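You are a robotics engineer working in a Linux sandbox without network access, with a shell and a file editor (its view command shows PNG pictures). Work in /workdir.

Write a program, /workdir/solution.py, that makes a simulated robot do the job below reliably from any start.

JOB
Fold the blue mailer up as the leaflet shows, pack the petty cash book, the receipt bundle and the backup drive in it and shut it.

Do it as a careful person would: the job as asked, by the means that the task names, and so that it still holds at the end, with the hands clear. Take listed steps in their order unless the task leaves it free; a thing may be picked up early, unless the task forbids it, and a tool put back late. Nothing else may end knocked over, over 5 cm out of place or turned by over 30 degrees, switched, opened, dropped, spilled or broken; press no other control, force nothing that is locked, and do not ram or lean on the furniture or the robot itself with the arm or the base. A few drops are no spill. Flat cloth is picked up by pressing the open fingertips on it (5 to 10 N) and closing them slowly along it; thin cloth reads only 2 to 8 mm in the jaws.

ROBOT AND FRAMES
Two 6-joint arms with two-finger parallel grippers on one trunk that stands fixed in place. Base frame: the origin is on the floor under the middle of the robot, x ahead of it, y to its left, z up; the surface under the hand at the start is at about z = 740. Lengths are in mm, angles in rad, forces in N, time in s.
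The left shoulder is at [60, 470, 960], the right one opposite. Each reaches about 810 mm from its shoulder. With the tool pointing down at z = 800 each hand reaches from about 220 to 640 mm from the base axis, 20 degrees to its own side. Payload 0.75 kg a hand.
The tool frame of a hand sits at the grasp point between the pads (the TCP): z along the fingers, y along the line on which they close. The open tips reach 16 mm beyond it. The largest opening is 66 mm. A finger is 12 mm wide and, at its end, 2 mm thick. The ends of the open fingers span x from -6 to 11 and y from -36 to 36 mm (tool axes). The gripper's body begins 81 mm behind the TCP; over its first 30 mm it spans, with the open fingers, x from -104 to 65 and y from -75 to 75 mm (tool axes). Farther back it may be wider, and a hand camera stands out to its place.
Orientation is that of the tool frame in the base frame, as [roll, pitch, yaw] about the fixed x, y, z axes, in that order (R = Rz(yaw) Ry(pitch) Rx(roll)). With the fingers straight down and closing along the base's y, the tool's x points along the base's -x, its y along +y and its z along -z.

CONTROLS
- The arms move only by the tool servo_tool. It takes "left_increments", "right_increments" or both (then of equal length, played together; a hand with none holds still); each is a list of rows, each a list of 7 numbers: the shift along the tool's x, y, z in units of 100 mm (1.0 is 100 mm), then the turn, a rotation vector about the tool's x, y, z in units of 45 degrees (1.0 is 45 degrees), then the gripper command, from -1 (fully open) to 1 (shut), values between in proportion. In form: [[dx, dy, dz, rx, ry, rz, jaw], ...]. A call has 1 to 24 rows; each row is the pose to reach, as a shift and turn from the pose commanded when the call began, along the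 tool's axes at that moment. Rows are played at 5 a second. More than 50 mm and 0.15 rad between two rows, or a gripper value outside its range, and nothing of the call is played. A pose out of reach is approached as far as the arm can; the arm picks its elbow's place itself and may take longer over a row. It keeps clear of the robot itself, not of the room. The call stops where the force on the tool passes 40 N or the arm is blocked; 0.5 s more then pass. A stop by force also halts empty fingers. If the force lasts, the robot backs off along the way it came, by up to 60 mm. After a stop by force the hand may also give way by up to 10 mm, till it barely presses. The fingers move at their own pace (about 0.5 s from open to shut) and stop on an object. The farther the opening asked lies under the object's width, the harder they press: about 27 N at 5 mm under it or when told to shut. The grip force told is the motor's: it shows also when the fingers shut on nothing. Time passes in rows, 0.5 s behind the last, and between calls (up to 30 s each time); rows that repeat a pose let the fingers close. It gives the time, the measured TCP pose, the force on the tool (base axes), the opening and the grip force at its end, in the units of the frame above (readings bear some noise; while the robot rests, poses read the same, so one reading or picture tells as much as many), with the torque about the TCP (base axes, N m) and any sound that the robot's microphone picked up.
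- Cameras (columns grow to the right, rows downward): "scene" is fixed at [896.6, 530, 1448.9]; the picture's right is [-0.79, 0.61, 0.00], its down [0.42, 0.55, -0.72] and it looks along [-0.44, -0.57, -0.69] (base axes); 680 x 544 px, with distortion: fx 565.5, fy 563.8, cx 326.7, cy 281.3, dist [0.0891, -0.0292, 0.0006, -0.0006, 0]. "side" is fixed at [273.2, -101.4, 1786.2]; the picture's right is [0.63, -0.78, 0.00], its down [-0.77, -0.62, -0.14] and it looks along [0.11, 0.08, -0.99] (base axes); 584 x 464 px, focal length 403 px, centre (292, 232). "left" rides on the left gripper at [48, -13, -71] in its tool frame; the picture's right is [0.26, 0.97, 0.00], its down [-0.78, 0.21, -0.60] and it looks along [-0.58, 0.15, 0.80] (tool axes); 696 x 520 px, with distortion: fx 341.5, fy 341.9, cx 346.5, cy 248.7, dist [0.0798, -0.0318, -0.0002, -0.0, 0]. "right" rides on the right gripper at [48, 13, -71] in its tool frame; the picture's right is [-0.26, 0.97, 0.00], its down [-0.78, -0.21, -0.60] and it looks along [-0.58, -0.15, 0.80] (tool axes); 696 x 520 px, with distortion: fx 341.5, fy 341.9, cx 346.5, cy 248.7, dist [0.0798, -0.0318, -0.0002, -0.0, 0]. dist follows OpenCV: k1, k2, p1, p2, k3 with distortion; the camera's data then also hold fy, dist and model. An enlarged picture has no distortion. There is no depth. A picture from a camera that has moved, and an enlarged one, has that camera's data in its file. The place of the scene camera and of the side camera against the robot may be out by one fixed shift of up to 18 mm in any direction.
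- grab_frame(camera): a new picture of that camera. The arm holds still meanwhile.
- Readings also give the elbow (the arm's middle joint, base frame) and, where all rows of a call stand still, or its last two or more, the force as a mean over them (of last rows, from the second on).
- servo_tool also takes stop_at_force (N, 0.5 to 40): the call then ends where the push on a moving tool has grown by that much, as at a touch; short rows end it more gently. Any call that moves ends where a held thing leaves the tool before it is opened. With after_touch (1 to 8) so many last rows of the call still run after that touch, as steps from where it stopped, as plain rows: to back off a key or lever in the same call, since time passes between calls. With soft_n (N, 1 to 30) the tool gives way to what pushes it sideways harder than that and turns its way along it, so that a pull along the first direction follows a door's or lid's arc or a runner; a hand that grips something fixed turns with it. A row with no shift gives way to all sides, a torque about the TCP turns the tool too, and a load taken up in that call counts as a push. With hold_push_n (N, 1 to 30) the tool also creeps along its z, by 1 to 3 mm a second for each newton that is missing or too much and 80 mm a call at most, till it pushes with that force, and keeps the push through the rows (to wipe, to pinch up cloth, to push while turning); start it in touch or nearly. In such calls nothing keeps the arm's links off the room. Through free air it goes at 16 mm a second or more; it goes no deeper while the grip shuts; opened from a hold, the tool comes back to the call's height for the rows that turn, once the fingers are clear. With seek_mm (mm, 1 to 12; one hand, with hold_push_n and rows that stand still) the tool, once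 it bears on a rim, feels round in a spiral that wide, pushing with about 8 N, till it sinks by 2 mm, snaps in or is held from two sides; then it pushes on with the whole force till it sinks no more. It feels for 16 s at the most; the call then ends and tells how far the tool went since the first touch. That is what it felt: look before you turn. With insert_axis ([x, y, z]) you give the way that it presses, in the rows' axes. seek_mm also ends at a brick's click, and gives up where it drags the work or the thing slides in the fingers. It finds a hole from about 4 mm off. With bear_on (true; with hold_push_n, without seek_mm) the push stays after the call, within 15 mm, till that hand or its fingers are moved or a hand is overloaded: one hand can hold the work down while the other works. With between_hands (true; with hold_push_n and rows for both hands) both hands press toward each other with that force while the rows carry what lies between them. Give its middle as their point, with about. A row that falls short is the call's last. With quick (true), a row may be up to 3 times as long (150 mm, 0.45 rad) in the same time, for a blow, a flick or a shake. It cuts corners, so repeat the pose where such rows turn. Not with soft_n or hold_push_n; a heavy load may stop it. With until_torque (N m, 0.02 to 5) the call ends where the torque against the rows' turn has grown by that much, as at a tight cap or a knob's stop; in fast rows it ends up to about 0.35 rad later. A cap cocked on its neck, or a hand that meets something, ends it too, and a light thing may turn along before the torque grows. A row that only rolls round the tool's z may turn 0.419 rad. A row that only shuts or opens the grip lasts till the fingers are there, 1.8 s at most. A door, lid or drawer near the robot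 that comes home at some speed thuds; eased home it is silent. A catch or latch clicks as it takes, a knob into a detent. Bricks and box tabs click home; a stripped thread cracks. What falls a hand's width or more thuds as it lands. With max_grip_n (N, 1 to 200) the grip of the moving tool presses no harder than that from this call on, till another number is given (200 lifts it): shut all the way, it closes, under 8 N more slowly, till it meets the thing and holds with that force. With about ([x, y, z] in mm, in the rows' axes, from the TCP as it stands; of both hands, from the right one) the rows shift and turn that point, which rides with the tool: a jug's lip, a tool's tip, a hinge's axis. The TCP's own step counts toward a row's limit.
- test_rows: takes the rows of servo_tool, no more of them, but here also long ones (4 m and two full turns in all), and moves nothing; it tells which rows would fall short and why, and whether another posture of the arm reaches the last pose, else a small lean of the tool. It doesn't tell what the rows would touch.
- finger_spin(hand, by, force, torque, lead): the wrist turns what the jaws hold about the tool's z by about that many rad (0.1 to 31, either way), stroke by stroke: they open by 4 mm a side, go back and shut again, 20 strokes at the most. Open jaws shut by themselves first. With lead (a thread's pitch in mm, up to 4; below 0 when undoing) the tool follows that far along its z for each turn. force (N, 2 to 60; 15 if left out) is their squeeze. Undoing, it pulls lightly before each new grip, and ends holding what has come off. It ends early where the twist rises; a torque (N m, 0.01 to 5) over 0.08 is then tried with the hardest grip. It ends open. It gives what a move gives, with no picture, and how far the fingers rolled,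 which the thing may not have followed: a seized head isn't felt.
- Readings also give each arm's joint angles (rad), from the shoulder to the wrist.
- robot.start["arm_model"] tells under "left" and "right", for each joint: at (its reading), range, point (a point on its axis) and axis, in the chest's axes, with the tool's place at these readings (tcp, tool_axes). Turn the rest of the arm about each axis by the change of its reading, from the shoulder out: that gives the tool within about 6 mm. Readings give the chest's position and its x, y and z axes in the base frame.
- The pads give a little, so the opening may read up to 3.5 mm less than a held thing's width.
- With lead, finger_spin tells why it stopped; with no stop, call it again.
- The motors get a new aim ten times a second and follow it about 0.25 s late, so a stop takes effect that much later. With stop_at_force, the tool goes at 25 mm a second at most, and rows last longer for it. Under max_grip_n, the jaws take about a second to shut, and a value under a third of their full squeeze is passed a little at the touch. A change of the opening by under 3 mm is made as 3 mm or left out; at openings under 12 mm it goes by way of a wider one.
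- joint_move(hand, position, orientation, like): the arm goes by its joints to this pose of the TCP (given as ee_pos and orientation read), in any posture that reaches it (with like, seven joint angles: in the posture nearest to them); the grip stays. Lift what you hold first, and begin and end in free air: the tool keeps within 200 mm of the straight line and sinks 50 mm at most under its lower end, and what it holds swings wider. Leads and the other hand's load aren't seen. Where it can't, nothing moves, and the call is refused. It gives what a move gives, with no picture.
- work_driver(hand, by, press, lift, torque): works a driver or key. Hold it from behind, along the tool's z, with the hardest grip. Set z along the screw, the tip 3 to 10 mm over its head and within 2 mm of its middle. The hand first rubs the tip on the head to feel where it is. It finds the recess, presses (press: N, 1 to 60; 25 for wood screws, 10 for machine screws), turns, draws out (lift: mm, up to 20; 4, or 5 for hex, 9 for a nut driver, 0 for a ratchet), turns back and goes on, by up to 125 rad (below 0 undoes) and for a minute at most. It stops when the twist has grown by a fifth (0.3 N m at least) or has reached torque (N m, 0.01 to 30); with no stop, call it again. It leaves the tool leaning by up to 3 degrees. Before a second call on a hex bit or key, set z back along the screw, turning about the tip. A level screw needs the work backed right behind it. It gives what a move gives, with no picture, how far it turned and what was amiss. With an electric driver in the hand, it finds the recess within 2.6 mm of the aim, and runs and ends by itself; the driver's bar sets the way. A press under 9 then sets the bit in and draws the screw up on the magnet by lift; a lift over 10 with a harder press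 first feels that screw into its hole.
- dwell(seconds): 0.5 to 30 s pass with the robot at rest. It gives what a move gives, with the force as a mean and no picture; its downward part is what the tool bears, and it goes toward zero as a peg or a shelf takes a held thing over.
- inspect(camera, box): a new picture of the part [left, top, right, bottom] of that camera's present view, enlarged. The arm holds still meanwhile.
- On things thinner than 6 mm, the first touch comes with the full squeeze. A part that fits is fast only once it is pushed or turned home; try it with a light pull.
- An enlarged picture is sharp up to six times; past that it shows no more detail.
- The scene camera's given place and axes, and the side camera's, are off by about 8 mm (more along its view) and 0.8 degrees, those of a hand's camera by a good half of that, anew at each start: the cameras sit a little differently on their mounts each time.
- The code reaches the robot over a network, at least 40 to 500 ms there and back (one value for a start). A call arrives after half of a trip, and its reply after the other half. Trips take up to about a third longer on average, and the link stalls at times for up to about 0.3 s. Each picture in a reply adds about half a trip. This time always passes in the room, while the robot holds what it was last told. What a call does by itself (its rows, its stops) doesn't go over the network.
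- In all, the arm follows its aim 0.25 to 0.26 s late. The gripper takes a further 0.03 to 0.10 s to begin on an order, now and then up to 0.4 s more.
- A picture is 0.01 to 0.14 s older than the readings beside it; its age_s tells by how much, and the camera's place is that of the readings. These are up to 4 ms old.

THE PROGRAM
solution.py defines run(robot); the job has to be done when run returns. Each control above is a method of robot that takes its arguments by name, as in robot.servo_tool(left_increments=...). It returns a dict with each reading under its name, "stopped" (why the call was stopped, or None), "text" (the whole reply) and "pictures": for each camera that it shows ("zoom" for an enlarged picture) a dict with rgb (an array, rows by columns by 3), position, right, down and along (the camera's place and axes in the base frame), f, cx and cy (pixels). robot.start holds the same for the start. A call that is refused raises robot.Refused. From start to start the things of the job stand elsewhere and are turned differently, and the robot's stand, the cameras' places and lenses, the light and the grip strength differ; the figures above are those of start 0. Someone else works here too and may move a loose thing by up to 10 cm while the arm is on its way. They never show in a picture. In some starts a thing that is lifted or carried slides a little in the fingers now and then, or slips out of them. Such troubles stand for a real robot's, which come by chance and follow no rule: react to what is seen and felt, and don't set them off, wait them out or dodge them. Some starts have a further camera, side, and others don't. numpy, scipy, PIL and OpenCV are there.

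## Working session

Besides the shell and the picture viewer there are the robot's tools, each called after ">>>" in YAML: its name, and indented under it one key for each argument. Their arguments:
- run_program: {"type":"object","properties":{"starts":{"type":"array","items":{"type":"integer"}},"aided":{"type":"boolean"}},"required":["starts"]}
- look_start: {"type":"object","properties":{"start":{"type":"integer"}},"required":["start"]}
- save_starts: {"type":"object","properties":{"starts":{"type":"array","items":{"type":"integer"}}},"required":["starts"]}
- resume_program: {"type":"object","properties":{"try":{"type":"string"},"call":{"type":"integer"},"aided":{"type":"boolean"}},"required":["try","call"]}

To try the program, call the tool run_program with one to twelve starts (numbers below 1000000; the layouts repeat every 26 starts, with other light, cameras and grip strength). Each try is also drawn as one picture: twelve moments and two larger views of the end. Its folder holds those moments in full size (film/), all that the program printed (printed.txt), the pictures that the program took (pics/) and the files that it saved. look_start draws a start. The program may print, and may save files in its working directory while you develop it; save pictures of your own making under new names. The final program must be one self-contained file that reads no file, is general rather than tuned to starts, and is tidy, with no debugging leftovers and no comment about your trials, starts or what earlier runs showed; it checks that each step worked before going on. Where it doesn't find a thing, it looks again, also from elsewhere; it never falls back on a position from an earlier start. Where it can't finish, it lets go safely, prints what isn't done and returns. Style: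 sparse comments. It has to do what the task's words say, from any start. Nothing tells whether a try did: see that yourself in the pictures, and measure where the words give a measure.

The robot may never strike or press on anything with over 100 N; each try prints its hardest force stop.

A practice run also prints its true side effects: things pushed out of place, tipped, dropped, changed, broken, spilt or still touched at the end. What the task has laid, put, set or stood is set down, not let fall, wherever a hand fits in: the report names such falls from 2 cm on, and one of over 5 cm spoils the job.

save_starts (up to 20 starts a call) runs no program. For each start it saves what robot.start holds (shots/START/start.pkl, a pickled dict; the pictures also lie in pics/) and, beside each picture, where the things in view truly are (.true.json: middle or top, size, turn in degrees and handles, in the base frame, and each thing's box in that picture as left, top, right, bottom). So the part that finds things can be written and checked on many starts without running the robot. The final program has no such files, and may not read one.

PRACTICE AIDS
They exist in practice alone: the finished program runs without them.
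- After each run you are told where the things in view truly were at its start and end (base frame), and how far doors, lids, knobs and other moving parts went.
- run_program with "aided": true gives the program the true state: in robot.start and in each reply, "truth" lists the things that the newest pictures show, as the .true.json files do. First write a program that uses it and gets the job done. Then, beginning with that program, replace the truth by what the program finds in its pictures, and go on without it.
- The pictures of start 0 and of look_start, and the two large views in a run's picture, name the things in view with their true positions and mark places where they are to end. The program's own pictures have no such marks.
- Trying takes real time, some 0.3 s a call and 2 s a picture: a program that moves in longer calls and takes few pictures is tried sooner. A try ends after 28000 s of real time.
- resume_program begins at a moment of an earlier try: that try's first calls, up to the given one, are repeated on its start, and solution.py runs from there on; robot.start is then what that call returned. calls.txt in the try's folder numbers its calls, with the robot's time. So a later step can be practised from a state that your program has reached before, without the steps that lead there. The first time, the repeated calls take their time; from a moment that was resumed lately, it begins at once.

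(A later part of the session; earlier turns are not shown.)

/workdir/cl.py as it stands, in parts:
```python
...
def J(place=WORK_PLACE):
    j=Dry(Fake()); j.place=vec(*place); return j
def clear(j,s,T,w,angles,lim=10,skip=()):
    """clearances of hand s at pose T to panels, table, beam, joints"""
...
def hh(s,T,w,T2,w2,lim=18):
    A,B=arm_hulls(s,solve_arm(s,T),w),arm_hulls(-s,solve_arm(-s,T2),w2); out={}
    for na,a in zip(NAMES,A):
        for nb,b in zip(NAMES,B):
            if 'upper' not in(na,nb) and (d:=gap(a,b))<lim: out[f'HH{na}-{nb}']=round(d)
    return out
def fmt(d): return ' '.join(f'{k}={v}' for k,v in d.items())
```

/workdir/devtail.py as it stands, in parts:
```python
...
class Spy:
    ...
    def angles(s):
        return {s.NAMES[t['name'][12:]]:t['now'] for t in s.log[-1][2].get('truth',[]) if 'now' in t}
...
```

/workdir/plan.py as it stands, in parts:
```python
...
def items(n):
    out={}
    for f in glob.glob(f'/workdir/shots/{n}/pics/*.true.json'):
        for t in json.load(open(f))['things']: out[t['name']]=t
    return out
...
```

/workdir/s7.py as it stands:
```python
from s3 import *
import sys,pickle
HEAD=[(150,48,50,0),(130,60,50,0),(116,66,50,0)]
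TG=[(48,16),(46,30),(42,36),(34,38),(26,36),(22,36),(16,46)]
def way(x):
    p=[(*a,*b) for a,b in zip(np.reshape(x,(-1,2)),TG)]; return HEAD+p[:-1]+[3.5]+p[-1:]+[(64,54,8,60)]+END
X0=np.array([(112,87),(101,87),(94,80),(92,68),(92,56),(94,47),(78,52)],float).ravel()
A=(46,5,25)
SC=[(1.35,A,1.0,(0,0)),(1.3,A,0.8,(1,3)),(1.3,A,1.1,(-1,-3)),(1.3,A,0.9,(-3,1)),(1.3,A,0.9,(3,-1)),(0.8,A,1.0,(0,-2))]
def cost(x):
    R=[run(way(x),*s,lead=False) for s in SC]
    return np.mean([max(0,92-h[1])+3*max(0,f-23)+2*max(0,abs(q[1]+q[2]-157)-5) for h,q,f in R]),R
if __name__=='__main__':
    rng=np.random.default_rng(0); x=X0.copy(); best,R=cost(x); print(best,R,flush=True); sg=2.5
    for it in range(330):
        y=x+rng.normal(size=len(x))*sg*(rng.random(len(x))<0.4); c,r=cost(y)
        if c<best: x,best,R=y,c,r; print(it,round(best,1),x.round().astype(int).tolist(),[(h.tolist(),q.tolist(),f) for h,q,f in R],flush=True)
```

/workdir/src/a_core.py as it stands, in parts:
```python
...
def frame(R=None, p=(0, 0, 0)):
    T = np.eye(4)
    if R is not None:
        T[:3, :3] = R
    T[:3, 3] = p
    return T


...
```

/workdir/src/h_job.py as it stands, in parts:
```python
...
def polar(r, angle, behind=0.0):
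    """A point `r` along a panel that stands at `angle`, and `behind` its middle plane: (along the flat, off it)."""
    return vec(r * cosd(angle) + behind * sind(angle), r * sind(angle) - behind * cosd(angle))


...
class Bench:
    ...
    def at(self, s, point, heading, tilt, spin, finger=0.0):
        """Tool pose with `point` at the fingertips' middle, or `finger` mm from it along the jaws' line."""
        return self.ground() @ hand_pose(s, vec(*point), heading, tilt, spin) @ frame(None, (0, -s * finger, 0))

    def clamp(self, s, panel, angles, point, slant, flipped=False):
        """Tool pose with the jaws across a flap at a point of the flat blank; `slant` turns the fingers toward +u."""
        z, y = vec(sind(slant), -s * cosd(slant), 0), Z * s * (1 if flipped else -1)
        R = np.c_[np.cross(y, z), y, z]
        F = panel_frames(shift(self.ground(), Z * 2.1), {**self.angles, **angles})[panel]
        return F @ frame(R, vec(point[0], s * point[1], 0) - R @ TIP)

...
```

```bash
cd /workdir; pkill -f s7.py; sed -i 's/HEAD=\[(150,48,50,0),(130,60,50,0),(116,66,50,0)\]/HEAD=[(166,45,50,0),(150,50,50,0),(130,62,50,0),(116,68,50,0)]/' s7.py; nohup python3 s7.py > tmp/s7.txt 2>&1 &
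cd /workdir; cat > t1.py <<'E'
from cl import *
def ang(a): return dict(back=a,front=88,earFL=-22,earFR=-22,wingL=20,earBL=np.interp(a,[135,142,147,152],[0,-9,-22,-40]),earBR=np.interp(a,[135,147,152],[0,-27,-45]))
for place in [(405,0,0),(418,0,-4),(394,5,5)]:
  j=J(place); print(place)
  for a in (60,90,100,110,120,130,140,150):
    f=lambda *v:np.interp(a,[100,125,150],v)
    for name,(hd,tl,sp,bh) in {'old':(-100,65,-100,6),'A':(f(-100,-115,-135),f(65,52,38),f(-100,-100,-90),f(6,4,2.5)),'B':(f(-100,-112,-120),f(65,50,35),f(-100,-60,-20),f(6,4,2.5))}.items():
        if name!='old' and a<=100: continue
        u,z=polar(76,a,bh); T=j.at(1,(66.5+u,84,z+2),hd,tl,sp)
        print(a,name,fmt(clear(j,1,T,0,ang(a),9)))
E
python3 t1.py
```

```text
(405, 0, 0)
60 old fA-back=6 fA-lid=-3 fA-wingL=-3 fB-back=2 fB-lid=-5 fB-earBL=4 fB-wingL=-13 rail-wingL=1 d405-wingL=1 bridge-wingL=8
90 old fA-back=4 fA-lid=4 fA-wingL=7 fB-back=4 fB-lid=-4 fB-earBL=6 fB-wingL=-5 rail-wingL=5
100 old fA-back=4 fA-lid=3 fA-earBL=8 fA-wingL=7 fB-back=4 fB-lid=-1 fB-earBL=7 fB-wingL=-1 rail-wingL=8
110 old fA-back=3 fA-lid=3 fA-earBL=8 fA-wingL=6 fB-back=3 fB-lid=0 fB-earBL=8 fB-wingL=0
110 A fA-back=3 fA-lid=3 fA-wingL=5 fB-back=3 fB-lid=0 fB-wingL=0 rail-wingL=7
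110 B fA-back=3 fA-lid=2 fA-wingL=3 fB-back=3 fB-lid=-1 fB-wingL=-1 rail-wingL=6
120 old fA-back=4 fA-lid=3 fA-earBL=8 fA-wingL=5 fB-back=4 fB-lid=0 fB-earBL=8 fB-wingL=0
120 A fA-back=3 fA-lid=1 fA-wingL=4 fB-back=3 fB-lid=0 fB-wingL=1
120 B fA-back=3 fA-lid=0 fA-wingL=2 fB-back=4 fB-lid=0 fB-wingL=1
130 old fA-back=4 fA-lid=3 fA-earBL=8 fA-wingL=4 fB-back=4 fB-lid=0 fB-earBL=8 fB-wingL=0
130 A fA-back=2 fA-lid=0 fA-wingL=5 fB-back=2 fB-lid=0 fB-wingL=2
130 B fA-back=5 fA-lid=0 fA-wingL=3 fB-back=5 fB-lid=-1 fB-wingL=3
140 old fA-back=4 fA-lid=2 fA-earBL=8 fA-wingL=4 fB-back=4 fB-lid=0 fB-earBL=8 fB-wingL=0
140 A fA-back=3 fA-lid=0 fA-wingL=4 fB-back=4 fB-lid=0 fB-wingL=3
140 B fA-back=4 fA-lid=-1 fA-wingL=3 fB-back=4 fB-lid=0 fB-wingL=4
150 old fA-back=3 fA-lid=1 fA-earBL=-5 fA-wingL=3 fB-back=3 fB-lid=1 fB-earBL=4 fB-wingL=1
150 A fA-back=3 fA-lid=0 fA-wingL=5 fB-back=5 fB-lid=0 fB-wingL=5
150 B fA-back=3 fA-lid=-1 fA-wingL=4 fB-back=3 fB-lid=1 fB-wingL=6
(418, 0, -4)
60 old j1=7 fA-back=6 fA-lid=-3 fA-wingL=-3 fB-back=2 fB-lid=-5 fB-earBL=4 fB-wingL=-13 rail-wingL=1 d405-wingL=1 bridge-wingL=8
90 old fA-back=4 fA-lid=4 fA-wingL=7 fB-back=4 fB-lid=-4 fB-earBL=6 fB-wingL=-5 rail-wingL=5
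100 old fA-back=4 fA-lid=3 fA-earBL=8 fA-wingL=7 fB-back=4 fB-lid=-1 fB-earBL=7 fB-wingL=-1 rail-wingL=8
110 old fA-back=3 fA-lid=3 fA-earBL=8 fA-wingL=6 fB-back=3 fB-lid=0 fB-earBL=8 fB-wingL=0
110 A fA-back=3 fA-lid=3 fA-wingL=5 fB-back=3 fB-lid=0 fB-wingL=0 rail-wingL=7
110 B fA-back=3 fA-lid=2 fA-wingL=3 fB-back=3 fB-lid=-1 fB-wingL=-1 rail-wingL=6
120 old fA-back=4 fA-lid=3 fA-earBL=8 fA-wingL=5 fB-back=4 fB-lid=0 fB-earBL=8 fB-wingL=0
120 A fA-back=3 fA-lid=1 fA-wingL=4 fB-back=3 fB-lid=0 fB-wingL=1
120 B fA-back=3 fA-lid=0 fA-wingL=2 fB-back=4 fB-lid=0 fB-wingL=1
130 old fA-back=4 fA-lid=3 fA-earBL=8 fA-wingL=4 fB-back=4 fB-lid=0 fB-earBL=8 fB-wingL=0
130 A fA-back=2 fA-lid=0 fA-wingL=5 fB-back=2 fB-lid=0 fB-wingL=2
130 B fA-back=5 fA-lid=0 fA-wingL=3 fB-back=5 fB-lid=-1 fB-wingL=3
140 old fA-back=4 fA-lid=2 fA-earBL=8 fA-wingL=4 fB-back=4 fB-lid=0 fB-earBL=8 fB-wingL=0
140 A fA-back=3 fA-lid=0 fA-wingL=4 fB-back=4 fB-lid=0 fB-wingL=3
140 B fA-back=4 fA-lid=-1 fA-wingL=3 fB-back=4 fB-lid=0 fB-wingL=4
150 old fA-back=3 fA-lid=1 fA-earBL=-5 fA-wingL=3 fB-back=3 fB-lid=1 fB-earBL=4 fB-wingL=1
150 A fA-back=3 fA-lid=0 fA-wingL=5 fB-back=5 fB-lid=0 fB-wingL=5
150 B fA-back=3 fA-lid=-1 fA-wingL=4 fB-back=3 fB-lid=1 fB-wingL=6
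(394, 5, 5)
60 old fA-back=6 fA-lid=-3 fA-wingL=-3 fB-back=2 fB-lid=-5 fB-earBL=4 fB-wingL=-13 rail-wingL=1 d405-wingL=1 bridge-wingL=8
90 old fA-back=4 fA-lid=4 fA-wingL=7 fB-back=4 fB-lid=-4 fB-earBL=6 fB-wingL=-5 rail-wingL=5
100 old fA-back=4 fA-lid=3 fA-earBL=8 fA-wingL=7 fB-back=4 fB-lid=-1 fB-earBL=7 fB-wingL=-1 rail-wingL=8
110 old fA-back=3 fA-lid=3 fA-earBL=8 fA-wingL=6 fB-back=3 fB-lid=0 fB-earBL=8 fB-wingL=0
110 A fA-back=3 fA-lid=3 fA-wingL=5 fB-back=3 fB-lid=0 fB-wingL=0 rail-wingL=7
110 B fA-back=3 fA-lid=2 fA-wingL=3 fB-back=3 fB-lid=-1 fB-wingL=-1 rail-wingL=6
120 old fA-back=4 fA-lid=3 fA-earBL=8 fA-wingL=5 fB-back=4 fB-lid=0 fB-earBL=8 fB-wingL=0
120 A fA-back=3 fA-lid=1 fA-wingL=4 fB-back=3 fB-lid=0 fB-wingL=1
120 B fA-back=3 fA-lid=0 fA-wingL=2 fB-back=4 fB-lid=0 fB-wingL=1
130 old fA-back=4 fA-lid=3 fA-earBL=8 fA-wingL=4 fB-back=4 fB-lid=0 fB-earBL=8 fB-wingL=0
130 A fA-back=2 fA-lid=0 fA-wingL=5 fB-back=2 fB-lid=0 fB-wingL=2
130 B fA-back=5 fA-lid=0 fA-wingL=3 fB-back=5 fB-lid=-1 fB-wingL=3
140 old fA-back=4 fA-lid=2 fA-earBL=8 fA-wingL=4 fB-back=4 fB-lid=0 fB-earBL=8 fB-wingL=0
140 A fA-back=3 fA-lid=0 fA-wingL=4 fB-back=4 fB-lid=0 fB-wingL=3
140 B fA-back=4 fA-lid=-1 fA-wingL=3 fB-back=4 fB-lid=0 fB-wingL=4
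150 old fA-back=3 fA-lid=1 fA-earBL=-5 fA-wingL=3 fB-back=3 fB-lid=1 fB-earBL=4 fB-wingL=1
150 A fA-back=3 fA-lid=0 fA-wingL=5 fB-back=5 fB-lid=0 fB-wingL=5
150 B fA-back=3 fA-lid=-1 fA-wingL=4 fB-back=3 fB-lid=1 fB-wingL=6
```

```bash
cd /workdir; grep -h "TROUBLE" runs/050_start*/trace.txt | cut -c1-230 | sed -E 's/\(the readings are.*measured//; s/[0-9]+ N/X N/' | awk '{$1="";print}' | cut -c1-200 | sort | uniq -c | sort -rn | head -40; grep -B3 -A2 "TROUBLE folding an ear a pose" runs/050_start*/trace.txt | cut -c1-220 | head -50
```

```text
      7  folding an ear a pose was out of reach <lambda>:1462 crease_ear:1449 go:608
      6  folding an ear a pose was out of reach <lambda>:1462 crease_ear:1445 hold_floor:1433
      5  rolling a side wall in flattening a wing did not succeed attempt:1529 see_to:1827 see_to:1160
      3  rolling a side wall in stopped in row 4 (left hand): the force on the tool passed its limit at X N (the readings are from after the stop); the commanded pose is now the mea attempt:1533 roll_side:150
      2  lifting the back wall lifting a wing did not succeed start_back_wall:1319 see_to:1827 see_to:1160
      2  folding the front wall stopped in row 24 (right hand): the force on the tool passed its limit at X N (the readings are from after the stop); the commanded pose is now the m crease_front_wall:1386 go:
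      1  rolling a side wall in stopped in row 8 (left hand): the force on the tool passed its limit at X N (the readings are from after the stop); the commanded pose is now the mea attempt:1533 roll_side:150
      1  rolling a side wall in stopped in row 7 (left hand): the force on the tool passed its limit at X N (the readings are from after the stop); the commanded pose is now the mea attempt:1533 roll_side:150
      1  rolling a side wall in stopped in row 3 (left hand): the force on the tool passed its limit at X N (the readings are from after the stop); the commanded pose is now the mea attempt:1533 roll_side:150
      1  rolling a side wall in folding an ear did not succeed attempt:1525 fold_ears:1461 see_to:1827
      1  lifting the front wall stopped in row 8 (left hand): the force on the tool passed its limit at X N (the readings are from after the stop); the commanded pose is now the mea start_front_wall:1350 catc
      1  lifting the front wall stopped in row 3 (left hand): the force on the tool passed its limit at X N (the readings are from after the stop); the commanded pose is now the mea start_front_wall:1350 catc
      1  folding the front wall stopped in row 23 (right hand): the force on the tool passed its limit at X N (the readings are from after the stop); the commanded pose is now the m crease_front_wall:1386 go:
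      1  folding the back wall the left arm cannot reach [611. 215. 845.] crease_back_wall:1413 push_back_wall:1400 swing:614
      1  folding the back wall the left arm cannot reach [608. 213. 845.] crease_back_wall:1413 push_back_wall:1400 swing:614
      1  folding the back wall the left arm cannot reach [605. 222. 846.] crease_back_wall:1413 push_back_wall:1400 swing:614
      1  folding the back wall the left arm cannot reach [605. 209. 846.] crease_back_wall:1413 push_back_wall:1400 swing:614
      1  folding the back wall the left arm cannot reach [604. 222. 845.] crease_back_wall:1413 push_back_wall:1400 swing:614
      1  folding the back wall the left arm cannot reach [604. 220. 846.] crease_back_wall:1413 push_back_wall:1400 swing:614
      1  folding the back wall the left arm cannot reach [603. 219. 845.] crease_back_wall:1413 push_back_wall:1400 swing:614
      1  folding the back wall the left arm cannot reach [601. 217. 846.] crease_back_wall:1413 push_back_wall:1400 swing:614
      1  folding the back wall the left arm cannot reach [601. 216. 846.] crease_back_wall:1413 push_back_wall:1400 swing:614
      1  folding an ear the left arm cannot reach [260. 128. 778.] <lambda>:1462 crease_ear:1449 go:608
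      1  folding an ear the left arm cannot reach [259. 127. 778.] <lambda>:1462 crease_ear:1449 go:608
      1  flattening a wing the left arm cannot reach [522. 181. 967.] <lambda>:1530 turn_wings:1619 swing:614
      1  flattening a wing the left arm cannot reach [499. 144. 911.] <lambda>:1530 turn_wings:1623 move:605
      1  flattening a wing the left arm cannot reach [499. 142. 910.] <lambda>:1530 turn_wings:1623 move:605
      1  flattening a wing the left arm cannot reach [496. 144. 911.] <lambda>:1530 turn_wings:1623 move:605
      1  flattening a wing the left arm cannot reach [494. 135. 909.] <lambda>:1530 turn_wings:1623 move:605
      1  flattening a wing the left arm cannot reach [493. 146. 911.] <lambda>:1530 turn_wings:1623 move:605
      1  flattening a wing the left arm cannot reach [491. 145. 910.] <lambda>:1530 turn_wings:1623 move:605
      1  flattening a wing the left arm cannot reach [486. 137. 910.] <lambda>:1530 turn_wings:1623 move:605
      1  flattening a wing the left arm cannot reach [484. 134. 910.] <lambda>:1530 turn_wings:1623 move:605
runs/050_start14/trace.txt-== 2 folding the ears in
runs/050_start14/trace.txt-> folding an ear 148
runs/050_start14/trace.txt-496 obs [386 0 4.4]  #31
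runs/050_start14/trace.txt:TROUBLE folding an ear a pose was out of reach <lambda>:1462 crease_ear:1449 go:608
runs/050_start14/trace.txt-503   trouble [386 0 4.5]  |l p[-107  157   38] m[0 0 0] F[-2  3  5] w0 |r p[-11 -54   2] m[0 0 0] F[ 6  7 19] w0 #32
runs/050_start14/trace.txt-520 obs [381 -6 4.2]  #33
runs/050_start14/trace.txt-> folding an ear 155
runs/050_start14/trace.txt-530 obs [381 -6 4.1]  #34
runs/050_start14/trace.txt:TROUBLE folding an ear a pose was out of reach <lambda>:1462 crease_ear:1449 go:608
runs/050_start14/trace.txt-536   trouble [381 -6 4.3]  |l p[-108  157   39] m[0 0 0] F[-2  4  5] w0 |r p[-12 -54   2] m[0 0 0] F[ 5  7 20] w0 #35
runs/050_start14/trace.txt-553 obs [377 -12 4.1]  #36
runs/050_start14/trace.txt-> folding an ear 160
runs/050_start14/trace.txt-562 obs [377 -12 4.1] back=84 #37
runs/050_start14/trace.txt:TROUBLE folding an ear a pose was out of reach <lambda>:1462 crease_ear:1449 go:608
runs/050_start14/trace.txt-568   trouble [377 -12 4.1]  |l p[-110  159   66] m[0 0 0] F[ 2 -3  4] w0 |r p[-13 -53   2] m[0 0 0] F[ 5  7 20] w0 #38
runs/050_start14/trace.txt-585 obs [373 -18 4.0]  #39 e.innerR+4
--
runs/050_start34/trace.txt-== 2 folding the ears in
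runs/050_start34/trace.txt-> folding an ear 148
runs/050_start34/trace.txt-509 obs [391 5 4.4]  #31
runs/050_start34/trace.txt:TROUBLE folding an ear a pose was out of reach <lambda>:1462 crease_ear:1449 go:608
runs/050_start34/trace.txt-516   trouble [391 5 4.4]  |l p[-103  155   33] m[0 0 0] F[-2  3  5] w0 |r p[-13 -56   2] m[0 0 0] F[ 2  2 20] w0 #32
runs/050_start34/trace.txt-534 obs [386 0 4.3]  #33
runs/050_start34/trace.txt-> folding an ear 155
runs/050_start34/trace.txt-543 obs [387 1 4.2]  #34
runs/050_start34/trace.txt:TROUBLE folding an ear a pose was out of reach <lambda>:1462 crease_ear:1449 go:608
runs/050_start34/trace.txt-550   trouble [387 1 4.3]  |l p[-103  156   34] m[0 0 0] F[-2  3  4] w0 |r p[-14 -55   2] m[0 0 0] F[ 2  3 21] w0 #35
runs/050_start34/trace.txt-568 obs [383 -4 4.2]  #36
runs/050_start34/trace.txt-> folding an ear 160
runs/050_start34/trace.txt-577 obs [384 -3 4.1]  #37
runs/050_start34/trace.txt:TROUBLE folding an ear a pose was out of reach <lambda>:1462 crease_ear:1449 go:608
runs/050_start34/trace.txt-584   trouble [384 -3 4.1]  |l p[-103  157   35] m[0 0 0] F[-3  4  5] w0 |r p[-13 -56   2] m[0 0 0] F[ 4  4 21] w0 #38
runs/050_start34/trace.txt-602 obs [380 -7 4.2]  #39
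--
runs/050_start39/trace.txt-927 obs [328 85 -32.6]  #63
runs/050_start39/trace.txt-> rolling a side wall in 1
runs/050_start39/trace.txt-> folding an ear 148
runs/050_start39/trace.txt:TROUBLE folding an ear a pose was out of reach <lambda>:1462 crease_ear:1445 hold_floor:1433
runs/050_start39/trace.txt-937   trouble [329 85 -32.5]  |l p[-48 285 190] m[0 0 0] F[ 5  0 -1] w64 |r p[-11 -56   3] m[0 0 0] F[ 1  3 18] w0 #64
runs/050_start39/trace.txt-955 obs [328 83 -32.4]  #65
runs/050_start39/trace.txt-> folding an ear 155
runs/050_start39/trace.txt:TROUBLE folding an ear a pose was out of reach <lambda>:1462 crease_ear:1445 hold_floor:1433
runs/050_start39/trace.txt-965   trouble [328 84 -32.4]  |l p[-48 286 188] m[0 0 0] F[0 1 1] w64 |r p[-10 -55   3] m[0 0 0] F[ 2  3 18] w0 #66
runs/050_start39/trace.txt-984 obs [328 82 -32.2]  #67
runs/050_start39/trace.txt-> folding an ear 160
runs/050_start39/trace.txt:TROUBLE folding an ear a pose was out of reach <lambda>:1462 crease_ear:1445 hold_floor:1433
runs/050_start39/trace.txt-993   trouble [328 83 -32.3]  |l p[-48 285 188] m[0 0 0] F[-1  0  1] w64 |r p[-12 -56   3] m[0 0 0] F[ 2  6 16] w0 #68
runs/050_start39/trace.txt-1011 obs [327 80 -32.1]  #69
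--
runs/050_start39/trace.txt-1024 obs [327 80 -32.1]  #71
```

```bash
cd /workdir; cat runs/050_start18/trace.txt | cut -c1-170; tail -2 tmp/s7.txt | cut -c1-500
```

```text
== 0 making room
70 cal [311.8  86.5   8.6] gauge [-0.8 -2.3 -0.2] cams ['scene'] of ['scene', 'right', 'left', 'side']
MARK cal call 43
70 items #1 pics3 p[ 620 -179  174]e[-2 -3  0] z748 t0 r[ 481 -249  170]e[-1  1  0] z748 t0 b[647 284  18]e[-3 -5 -2] z748 t0 
97 items #2 pics3 p[ 621 -180  172]e[-1 -4 -4] z748 t0 r[ 286 -403  157]e[-3  2  0] z748 t0 b[433 480  37]e[-4 -4 -1] z748 t0 
121 items #3 pics3 p[ 437 -400  158]e[-4 -2  0] z748 t0 r[ 287 -404  157]e[-2  1  0] z748 t0 b[433 480  37]e[-4 -4 -1] z748 t0 
MARK 0 call 70
== 1 raising the front and back walls
121 obs [313 89 8.8]  #4
> sliding the blank into place 0
145 obs [332 15 0.1]  #5
> lifting the back wall 7.5
> lifting a wing 0
157 obs [334 17 0.5]  #6
183   pried [335 18 -0.2] wingL=26 |l p[212 135  27] m[ 4 11 -5] F[-1  6 -4] w34 #7
196 obs [336 18 -0.4] wingL=9 #8
212 obs [336 19 -0.4]  #9 e.earFR-5 e.front+8
239   caught [336 18 -0.7] wingL=43 |l p[187 123  27] m[ 2 -1 -1] F[-2  2  2] w2 #10
255   top [334 19 0.7] back=105 wingL=6 |l p[ 23 134 114] m[ 4 -1  3] F[ 5 -4  8] w2 #11
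277 obs [334 19 0.7] wingL=15 #12
> sliding the blank into place 0
296 obs [406 -3 -0.1]  #13
MARK pose2 call 160
> lifting the front wall 12
> lifting an ear 0
311 obs [409 -1 -0.2] back=49 #14
338   pried [409 -1 -0.1] earFL=48 |l p[-96 125  47] m[0 3 0] F[-2  6 -1] w48 #15
352 obs [409 -1 -0.1]  #16
364   caught [409 -1 -0.1] earFL=44 |l p[-102  133   27] m[ 1  1 -1] F[-2  3  6] w2 #17
376   top [409 -1 -0.1] front=63 earFL=56 |l p[-54 126  48] m[ 0  0 -1] F[-5  3  5] w2 #18
396 obs [409 -1 -0.2] front=35 #19 pics5
> flattening an ear -12
410   flat [409 -2 -0.1] front=23 earFL=-2 |l p[-100  152   19] m[1 0 1] F[ 2 -1  4] w0 #20
417 obs [409 -2 -0.2] front=27 #21
MARK frontstart call 222
> folding the front wall 155
443   front held [409 -2 -0.2] front=154 earFL=-54 earFR=-54 |l p[17 35 28] m[ 0 -3  1] F[-9  7  8] w66 #22
462 obs [409 -2 -0.1] front=91 earFR=-28 #23
MARK front call 240
> folding the back wall 168
482 obs [411 0 -0.0] earFL=-27 #24
510   back held [406 1 1.6] back=145 earBL=-16 wingL=18 earBR=-21 |l p[11 84 43] m[17  0 20] F[13  0 24] w0 #25
520 obs [403 1 2.7] back=85 earBR=-9 #26
MARK 1 call 266
== 2 folding the ears in
> folding an ear 148
537 obs [403 1 2.7]  #27
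559   earFL held [403 1 2.6] front=82 earBL=-6 earFL=146 |l p[-36  64  26] m[-1  1  1] F[ 4 -2 -5] w0 #28
568 obs [403 1 2.6] earFL=86 #29 e.lid-3
> folding an ear 148
589   earBL held [403 1 2.6] back=77 earBL=147 |l p[36 62 24] m[ 1 -1 -1] F[-3  3  2] w0 #30
598 obs [403 1 2.5] earBL=87 #31
> folding an ear 148
617 obs [403 1 2.7]  #32
639   earFR held [403 1 2.7] earFR=145 |r p[-36 -64  26] m[-1 -1  1] F[ 3  2 -4] w0 #33
647 obs [403 1 2.7] earFR=86 #34
> folding an ear 148
668   earBR held [403 1 2.6] earBR=147 |r p[ 35 -62  27] m[0 1 2] F[-1  0 -4] w0 #35
677 obs [403 1 2.7] earBR=87 #36
MARK 2 call 340
== 3 rolling the right side in
> rolling a side wall in 0
> squaring the walls -1
687   back held [409 5 6.7] TILT1 back=92 wingR=14 |r p[ 79 -98  66] m[  8 -14 -12] F[14 -3 -5] w0 #37
702   front nudged [410 6 7.3] front=85 back=86 |r p[-74 -50  58] m[-1  0  0] F[-5 -6  0] w0 #38
710 obs [410 6 7.3]  #39
> lifting a side flap 0
740   pried [410 7 7.5] topR=20 innerR=39 |r p[ -11 -201   61] m[ 2 -5  3] F[-3 -6  1] w39 #40
753 obs [410 6 7.7]  #41 e.lid-2
MARK priedR call 380
778   roll [410 6 7.7] earBR=90 earFR=90 outerR=89 topR=96 innerR=64 |r p[ -22 -100   10] m[0 2 3] F[1 3 4] w44 #42
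784   pinched [410 7 8.0] topR=68 innerR=112 |r p[ -21 -105   15] m[1 0 0] F[ 5  7 -3] w8 #43
789   rocked [410 7 8.0] topR=77 innerR=103 |r p[ -21 -106   14] m[ 1 -1  6] F[-10 -12  12] w9 #44
800   pressed [410 7 7.9] front=88 wingR=1 topR=95 innerR=85 |r p[  -5 -103   73] m[1 0 0] F[11 10 22] w0 ~heard: click, click #45
809 obs [410 7 7.9]  #46 e.earFR-10
MARK 3 call 412
== 4 rolling the left side in
> rolling a side wall in 0
> squaring the walls 1
837 obs [410 7 7.9]  #47
847   back held [410 7 7.8] back=91 |l p[74 85 76] m[ 3  1 -2] F[ 8 -3 -5] w0 #48
863   front nudged [410 7 7.9] front=91 |l p[-76  49  58] m[-3 -1  0] F[-8  7  2] w0 #49
870 obs [410 7 7.9]  #50 e.back+2 e.lid-3
> flattening a wing -18
880   wings [410 7 7.9]  |l p[ 48 135 154] m[ 1  0 -1] F[-3  4  0] w2 #51
889   wings held [410 7 7.9] wingL=-17 |l p[ 73 135 156] m[1 0 0] F[-5  1  0] w2 #52
898 obs [410 7 8.1]  #53 e.lid-3
> lifting a side flap 0
926   pried [410 6 7.9] topL=36 innerL=17 |l p[-11 200  57] m[ 0  4 -1] F[-1  4 -3] w50 #54
939 obs [410 6 7.9]  #55
MARK priedL call 477
962   roll [410 6 8.0] earBL=90 earFL=90 outerL=89 topL=98 innerL=61 |l p[-22 100  10] m[ 0 -2  2] F[ 2 -1  4] w44 #56
968   pinched [410 5 7.8] topL=70 innerL=110 |l p[-22 106  14] m[ 0  1 -1] F[ 4 -5  0] w9 #57
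973   rocked [410 5 7.8] topL=80 innerL=101 |l p[-22 106  13] m[0 1 5] F[-11  15  14] w9 ~heard: click, click #58
983   pressed [410 5 7.8] topL=95 innerL=85 |l p[ -6 103  73] m[-1  0  0] F[ 8 -8 24] w0 #59
992 obs [410 5 7.9]  #60 e.earFL-10 e.place[-0.2 -3.5 -0.3]
MARK 4 call 508
== 5 packing the petty cash book
> packing the petty cash book 0
1022   gripped [410 5 7.8] wingL=-2 |r p[ -22 -381    3] m[ 0  0 -1] F[1 0 9] w55 #61
    took p[ 437 -381  158]e[-2  0  0] z771 t0
1037   set [414 6 7.9]  |r p[ -7 -12   6] m[2 1 1] F[-5 -6  5] w55 #62
1046 obs [410 5 7.8]  #63
MARK 5 call 534
== 6 packing the receipt bundle
> packing the receipt bundle 0
1060   gripped [410 5 7.8]  |r p[-173 -386    2] m[ 0  0 -2] F[0 0 5] w55 #64
    took r[ 286 -404  157]e[-4  1  0] z774 t0
1073   set [410 5 7.8]  |r p[ -8 -12  24] m[1 0 4] F[ 4  6 15] w55 #65
1083 obs [410 5 7.8]  #66
MARK 6 call 556
== 7 packing the backup drive
> packing the backup drive 0
1097   gripped [410 5 7.8]  |l p[ 87 475   4] m[1 1 0] F[0 0 3] w54 #67
    took b[434 482  37]e[-2 -2  0] z774 t0
1112   set [410 5 7.8]  |l p[-9 11 36] m[ 0 -1  2] F[-7  9  3] w54 #68
1121 obs [410 5 7.8]  #69
MARK 7 call 580
== 8 folding the wings
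> turning the wings 0
1130   wings [411 6 7.2]  |l p[ 72 136 155] m[ 1 -1 -1] F[-7  6  0] w2 |r p[  68 -137  154] m[-1  0 -1] F[ 2 -2  5] w2 #70
1143   wings held [411 1 8.7] wingL=91 wingR=93 |l p[ 31  96 155] m[ 1  0 -1] F[-3  6 -1] w2 |r p[ 29 -97 154] m[-1 -1 -1] F[-3 -6  0] w2 #71
1154 obs [411 2 9.1] wingL=52 wingR=54 #72
MARK wings0 call 596
> folding the wings 157
1174   wings pinched [409 1 8.3] wingL=158 wingR=157 |l p[ 60  53 147] m[ 0  0 -3] F[-4  3  1] w22 |r p[ 60 -54 148] m[ 1 -1 -1] F[-5 -3  1] w23 #73
1184 obs [409 1 8.6] wingL=94 wingR=90 #74
MARK 8 call 608
== 9 shutting the lid
> folding the tuck flap 100
1200 obs [409 1 8.6]  #75
1208   tuck gripped [409 1 8.6]  |l p[ 67  50 243] m[-1  0 -3] F[ 3 -1  7] w2 #76
1222   tuck held [409 1 8.4] tuck=99 |l p[ 25  49 193] m[ 1 -1  0] F[-3  5  4] w2 |r p[   3 -102   77] m[3 2 1] F[ 0  0 15] w64 #77
1232 obs [409 1 8.3] tuck=57 #78 e.lid+2
MARK tuck call 636
> shutting the lid 12
1250   tuck over [409 1 8.3] lid=57 tuck=106 |l p[-31   2 112] m[-4 -4 -1] F[-2 -4  5] w50 |r p[   3 -102   77] m[3 2 1] F[-1  1 15] w64 #79
1255   tuck in [409 1 8.3] lid=72 tuck=102 |l p[-35   4  86] m[-5 -2  0] F[-3 -2  5] w58 |r p[   3 -102   77] m[3 2 1] F[-1  0 14] w64 #80
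1264   down [409 1 8.3] lid=91 tuck=89 |l p[-65   5  71] m[1 0 1] F[ 0 -2  3] w65 |r p[   3 -102   77] m[3 2 1] F[ 0  0 15] w64 #81
1273   pressed [409 1 8.3]  |l p[-66   5  68] m[ 0  0 -2] F[ 3 -3 15] w65 #82
1280 obs [409 1 8.3]  #83 e.front-2 e.wingL-46 e.lid-4
MARK 9 call 667
DONE t=1289 helped 0
4.666666666666667 [(array([91, 89, 39]), array([88, 57, 98]), 20), (array([91, 83, 38]), array([ 89,  55, 102]), 15), (array([91, 94, 39]), array([89, 61, 92]), 25), (array([91, 86, 40]), array([88, 56, 94]), 17), (array([91, 92, 38]), array([ 89,  59, 101]), 20), (array([91, 98, 35]), array([90, 99, 57]), 18)]
```

```bash
cd /workdir; cat > t2.py <<'E'
from cl import *
A=dict(back=86,front=88,earFL=-28,earFR=-28,wingL=20,earBL=-25,earBR=-25)
for place in [(405,0,0),(390,0,7),(420,0,-7)]:
  j=J(place); print(place)
  for a,back in ((-48,25),(-48,0),(-28,0),(0,0),(35,0)):
    for name,(hd,tl,sp) in {'old':(-70,47,-60),'A':(-88,47,-60),'B':(-88,47,-35),'C':(-96,47,-45)}.items():
        v,u=polar(52,a,5); T=j.at(1,(-(66.5-u),105+v,25),hd,tl,sp)@frame(None,-back*Z)
        print(a,back,name,fmt(clear(j,1,T,0,{**A,'earFL':max(a,-28)},14,skip=('outerL','topL','innerL'))))
E
python3 t2.py
```

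```text
(405, 0, 0)
-48 25 old fA-earFL=9 rail-BEAM=-9
-48 25 A fA-earFL=0 fB-earFL=8
-48 25 B fA-earFL=0 fB-earFL=4
-48 25 C fA-earFL=-4 fB-earFL=2
-48 0 old fA-earFL=-2 rail-BEAM=-3 wrist-BEAM=10
-48 0 A fA-earFL=-9 fB-earFL=8
-48 0 B fA-earFL=-9 fB-earFL=0
-48 0 C fA-earFL=-8 fB-earFL=-1
-28 0 old fA-earFL=-4 fB-earFL=-1 rail-BEAM=10
-28 0 A fA-earFL=-3 fB-earFL=-7
-28 0 B fA-earFL=-4 fB-earFL=-7
-28 0 C fA-earFL=-4 fB-earFL=-6
0 0 old fA-earFL=-6 fB-earFL=1
0 0 A fA-earFL=-5 fB-earFL=-4
0 0 B fA-earFL=-4 fB-earFL=-7
0 0 C fA-earFL=-4 fB-earFL=-8
35 0 old fA-earFL=-1 fB-earFL=0
35 0 A fA-earFL=-3 fB-earFL=0
35 0 B fA-earFL=-2 fB-earFL=-1
35 0 C fA-earFL=-4 fB-earFL=-3 d405-wingL=14
(390, 0, 7)
-48 25 old j3=4 fA-earFL=9 fB-BEAM=2 rail-BEAM=-48 cam-BEAM=-21 neck-BEAM=-26 wrist-BEAM=-29
-48 25 A fA-earFL=0 fB-earFL=8 rail-BEAM=-21 cam-BEAM=2 neck-BEAM=10
-48 25 B fA-earFL=0 fB-earFL=4 rail-BEAM=-2 cam-BEAM=-9
-48 25 C fA-earFL=-4 fB-earFL=2 rail-BEAM=3 cam-BEAM=6
-48 0 old j3=3 fA-earFL=-2 fB-BEAM=10 rail-BEAM=-40 cam-BEAM=-13 neck-BEAM=-18 wrist-BEAM=-21
-48 0 A fA-earFL=-9 fB-earFL=8 rail-BEAM=-18 cam-BEAM=5 neck-BEAM=13
-48 0 B fA-earFL=-9 fB-earFL=0 rail-BEAM=-1 cam-BEAM=-6
-48 0 C fA-earFL=-8 fB-earFL=-1 rail-BEAM=3 cam-BEAM=7
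-28 0 old j3=8 fA-earFL=-4 fB-earFL=-1 rail-BEAM=-28 cam-BEAM=-1 neck-BEAM=-7 wrist-BEAM=-38
-28 0 A fA-earFL=-3 fB-earFL=-7 rail-BEAM=-6
-28 0 B fA-earFL=-4 fB-earFL=-7 rail-BEAM=10 cam-BEAM=6
-28 0 C fA-earFL=-4 fB-earFL=-6
0 0 old fA-earFL=-6 fB-earFL=1 rail-BEAM=-6 wrist-BEAM=-14
0 0 A fA-earFL=-5 fB-earFL=-4
0 0 B fA-earFL=-4 fB-earFL=-7
0 0 C fA-earFL=-4 fB-earFL=-8
35 0 old fA-earFL=-1 fB-earFL=0
35 0 A fA-earFL=-3 fB-earFL=0
35 0 B fA-earFL=-2 fB-earFL=-1
35 0 C fA-earFL=-4 fB-earFL=-3 d405-wingL=14
(420, 0, -7)
-48 25 old fA-earFL=9
-48 25 A fA-earFL=0 fB-earFL=8
-48 25 B fA-earFL=0 fB-earFL=4
-48 25 C fA-earFL=-4 fB-earFL=2
-48 0 old fA-earFL=-2
-48 0 A fA-earFL=-9 fB-earFL=8
-48 0 B fA-earFL=-9 fB-earFL=0
-48 0 C fA-earFL=-8 fB-earFL=-1
-28 0 old fA-earFL=-4 fB-earFL=-1
-28 0 A fA-earFL=-3 fB-earFL=-7
-28 0 B fA-earFL=-4 fB-earFL=-7
-28 0 C fA-earFL=-4 fB-earFL=-6
0 0 old fA-earFL=-6 fB-earFL=1
0 0 A fA-earFL=-5 fB-earFL=-4
0 0 B fA-earFL=-4 fB-earFL=-7
0 0 C fA-earFL=-4 fB-earFL=-8
35 0 old fA-earFL=-1 fB-earFL=0
35 0 A fA-earFL=-3 fB-earFL=0
35 0 B fA-earFL=-2 fB-earFL=-1
35 0 C fA-earFL=-4 fB-earFL=-2 d405-wingL=14
```

```bash
cd /workdir; grep -hE "flat \[" -A1 runs/050_start*/trace.txt | cut -c1-130 | head -40; cat > t3.py <<'E'
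from cl import *
A=dict(back=50,wingL=16)
for place in [(405,0,0),(396,0,4),(414,0,-4)]:
  j=J(place); print(place); j.angles.update(A)
  for hp in ((24,40),(30,50)):
   H=j.at(-1,(*hp,1),-90,22,100)
   for a,e in ((64,56),(72,52),(80,48),(80,36),(88,30),(88,15),(95,10)):
    T=j.clamp(1,'earFL',{'front':a,'earFL':e},(-103,143),15)
    print(hp,a,e,fmt(clear(j,1,T,3,{**A,'front':a,'earFL':e},14,skip=('earFL',))),fmt(hh(1,T,3,H,0)), fmt(clear(j,-1,H,0,{**A,'front':a},10,skip=('floor',))))
E
python3 t3.py
```

```text
363   flat [409 -0 -1.7] front=20 earFL=-1 |l p[-102  152   18] m[0 0 0] F[ 2 -2  4] w0 #20
369 obs [409 -0 -1.7] front=27 #21
--
358   flat [406 -3 -2.8] front=22 earFL=-2 |l p[-102  152   18] m[-1 -1  1] F[ 2 -1  3] w0 #22
363 obs [406 -3 -2.8] front=26 #23
--
363   flat [402 -3 -1.4] front=20 earFL=-1 |l p[-101  151   18] m[ 1 -1  1] F[1 0 4] w0 #22
368 obs [402 -3 -1.4] front=26 #23
--
315   flat [406 1 -2.6] front=21 earFL=-1 |l p[-100  152   17] m[ 2 -1  0] F[ 1 -1  4] w0 #20
320 obs [406 1 -2.6] front=26 #21 e.innerR+10
--
410   flat [409 -2 -0.1] front=23 earFL=-2 |l p[-100  152   19] m[1 0 1] F[ 2 -1  4] w0 #20
417 obs [409 -2 -0.2] front=27 #21
--
423   flat [406 2 0.7] front=20 earFL=-1 |l p[-101  152   18] m[1 0 0] F[ 1 -1  3] w0 #25
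429 obs [406 2 0.6] front=26 #26
--
364   flat [403 -7 -2.4] front=22 earFL=-2 |l p[-101  152   18] m[ 1 -1  1] F[ 1 -1  3] w0 #20
370 obs [403 -7 -2.5] front=26 #21 e.innerR+6
--
986   flat [401 2 -0.3] front=20 earFL=-1 |l p[-101  152   18] m[1 0 0] F[ 2 -2  4] w0 #60
992 obs [401 2 -0.3] front=26 #61
--
374   flat [407 -0 -1.8] front=20 earFL=-1 |l p[-100  152   18] m[ 1 -1  1] F[ 2 -2  5] w0 #22
379 obs [407 -0 -1.9] front=26 #23
--
410   flat [403 3 -1.6] front=23 earFL=-2 |l p[-101  152   18] m[1 0 1] F[ 1 -2  3] w0 #24
416 obs [403 3 -1.5] front=27 #25
--
430   flat [409 2 2.7] front=21 earFL=-1 |l p[-100  152   18] m[2 0 1] F[ 1 -1  3] w0 #27
435 obs [409 2 2.7] front=26 #28
--
308   flat [408 -11 -1.4] front=21 earFL=-1 |l p[-100  152   17] m[1 0 0] F[ 1 -2  4] w0 #20
313 obs [408 -11 -1.5] front=26 #21
(405, 0, 0)
(24, 40) 64 56 d405-earBL=8 d405-innerL=13  fA-TABLE=-1 fB-TABLE=-1
(24, 40) 72 52 d405-TABLE=0 d405-earBL=13 d405-innerL=-1  fA-TABLE=-1 fB-TABLE=-1
(24, 40) 80 48 d405-TABLE=-19 d405-topL=13 d405-innerL=-15  fA-TABLE=-1 fB-TABLE=-1
(24, 40) 80 36 d405-TABLE=-24 d405-innerL=-19  fA-TABLE=-1 fB-TABLE=-1
(24, 40) 88 30 d405-TABLE=-36 d405-innerL=-17 bridge-innerL=9 wrist-TABLE=13  fA-TABLE=-1 fB-TABLE=-1
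(24, 40) 88 15 d405-TABLE=-37 d405-innerL=-2 bridge-TABLE=13 bridge-innerL=9 wrist-TABLE=12  fA-TABLE=-1 fB-TABLE=-1
(24, 40) 95 10 d405-TABLE=-42 d405-innerL=0 bridge-TABLE=8 bridge-innerL=10 wrist-TABLE=7  fA-TABLE=-1 fB-TABLE=-1 rail-front=9
(30, 50) 64 56 d405-earBL=8 d405-innerL=13  fA-TABLE=-1 fB-TABLE=-1
(30, 50) 72 52 d405-TABLE=0 d405-earBL=13 d405-innerL=-1  fA-TABLE=-1 fB-TABLE=-1
(30, 50) 80 48 d405-TABLE=-19 d405-topL=13 d405-innerL=-15  fA-TABLE=-1 fB-TABLE=-1
(30, 50) 80 36 d405-TABLE=-24 d405-innerL=-19  fA-TABLE=-1 fB-TABLE=-1
(30, 50) 88 30 d405-TABLE=-36 d405-innerL=-17 bridge-innerL=9 wrist-TABLE=13  fA-TABLE=-1 fB-TABLE=-1
(30, 50) 88 15 d405-TABLE=-37 d405-innerL=-2 bridge-TABLE=13 bridge-innerL=9 wrist-TABLE=12  fA-TABLE=-1 fB-TABLE=-1
(30, 50) 95 10 d405-TABLE=-42 d405-innerL=0 bridge-TABLE=8 bridge-innerL=10 wrist-TABLE=7  fA-TABLE=-1 fB-TABLE=-1 rail-front=10
(396, 0, 4)
(24, 40) 64 56 d405-earBL=8 d405-innerL=13  fA-TABLE=-1 fB-TABLE=-1
(24, 40) 72 52 d405-TABLE=0 d405-earBL=13 d405-innerL=-1  fA-TABLE=-1 fB-TABLE=-1
(24, 40) 80 48 d405-TABLE=-19 d405-topL=13 d405-innerL=-15  fA-TABLE=-1 fB-TABLE=-1
(24, 40) 80 36 d405-TABLE=-24 d405-innerL=-19  fA-TABLE=-1 fB-TABLE=-1
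(24, 40) 88 30 d405-TABLE=-36 d405-innerL=-17 bridge-innerL=9 wrist-TABLE=13  fA-TABLE=-1 fB-TABLE=-1
(24, 40) 88 15 d405-TABLE=-37 d405-innerL=-2 bridge-TABLE=13 bridge-innerL=9 wrist-TABLE=13  fA-TABLE=-1 fB-TABLE=-1
(24, 40) 95 10 d405-TABLE=-42 d405-innerL=0 bridge-TABLE=8 bridge-innerL=10 wrist-TABLE=9  fA-TABLE=-1 fB-TABLE=-1 rail-front=9
(30, 50) 64 56 d405-earBL=8 d405-innerL=13  fA-TABLE=-1 fB-TABLE=-1
(30, 50) 72 52 d405-TABLE=0 d405-earBL=13 d405-innerL=-1  fA-TABLE=-1 fB-TABLE=-1
(30, 50) 80 48 d405-TABLE=-19 d405-topL=13 d405-innerL=-15  fA-TABLE=-1 fB-TABLE=-1
(30, 50) 80 36 d405-TABLE=-24 d405-innerL=-19  fA-TABLE=-1 fB-TABLE=-1
(30, 50) 88 30 d405-TABLE=-36 d405-innerL=-17 bridge-innerL=9 wrist-TABLE=13  fA-TABLE=-1 fB-TABLE=-1
(30, 50) 88 15 d405-TABLE=-37 d405-innerL=-2 bridge-TABLE=13 bridge-innerL=9 wrist-TABLE=13  fA-TABLE=-1 fB-TABLE=-1
(30, 50) 95 10 d405-TABLE=-42 d405-innerL=0 bridge-TABLE=8 bridge-innerL=10 wrist-TABLE=9  fA-TABLE=-1 fB-TABLE=-1 rail-front=10
(414, 0, -4)
(24, 40) 64 56 d405-earBL=8 d405-innerL=13  fA-TABLE=-1 fB-TABLE=-1
(24, 40) 72 52 d405-TABLE=0 d405-earBL=13 d405-innerL=-1  fA-TABLE=-1 fB-TABLE=-1
(24, 40) 80 48 d405-TABLE=-19 d405-topL=13 d405-innerL=-15  fA-TABLE=-1 fB-TABLE=-1
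(24, 40) 80 36 d405-TABLE=-24 d405-innerL=-19  fA-TABLE=-1 fB-TABLE=-1
(24, 40) 88 30 d405-TABLE=-36 d405-innerL=-17 bridge-innerL=9 wrist-TABLE=13  fA-TABLE=-1 fB-TABLE=-1
(24, 40) 88 15 d405-TABLE=-37 d405-innerL=-2 bridge-TABLE=13 bridge-innerL=9 wrist-TABLE=11  fA-TABLE=-1 fB-TABLE=-1
(24, 40) 95 10 d405-TABLE=-42 d405-innerL=0 bridge-TABLE=8 bridge-innerL=10 wrist-TABLE=6  fA-TABLE=-1 fB-TABLE=-1 rail-front=9
(30, 50) 64 56 d405-earBL=8 d405-innerL=13  fA-TABLE=-1 fB-TABLE=-1
(30, 50) 72 52 d405-TABLE=0 d405-earBL=13 d405-innerL=-1  fA-TABLE=-1 fB-TABLE=-1
(30, 50) 80 48 d405-TABLE=-19 d405-topL=13 d405-innerL=-15  fA-TABLE=-1 fB-TABLE=-1
(30, 50) 80 36 d405-TABLE=-24 d405-innerL=-19  fA-TABLE=-1 fB-TABLE=-1
(30, 50) 88 30 d405-TABLE=-36 d405-innerL=-17 bridge-innerL=9 wrist-TABLE=13  fA-TABLE=-1 fB-TABLE=-1
(30, 50) 88 15 d405-TABLE=-37 d405-innerL=-2 bridge-TABLE=13 bridge-innerL=9 wrist-TABLE=11  fA-TABLE=-1 fB-TABLE=-1
(30, 50) 95 10 d405-TABLE=-42 d405-innerL=0 bridge-TABLE=8 bridge-innerL=10 wrist-TABLE=6  fA-TABLE=-1 fB-TABLE=-1 rail-front=10
```

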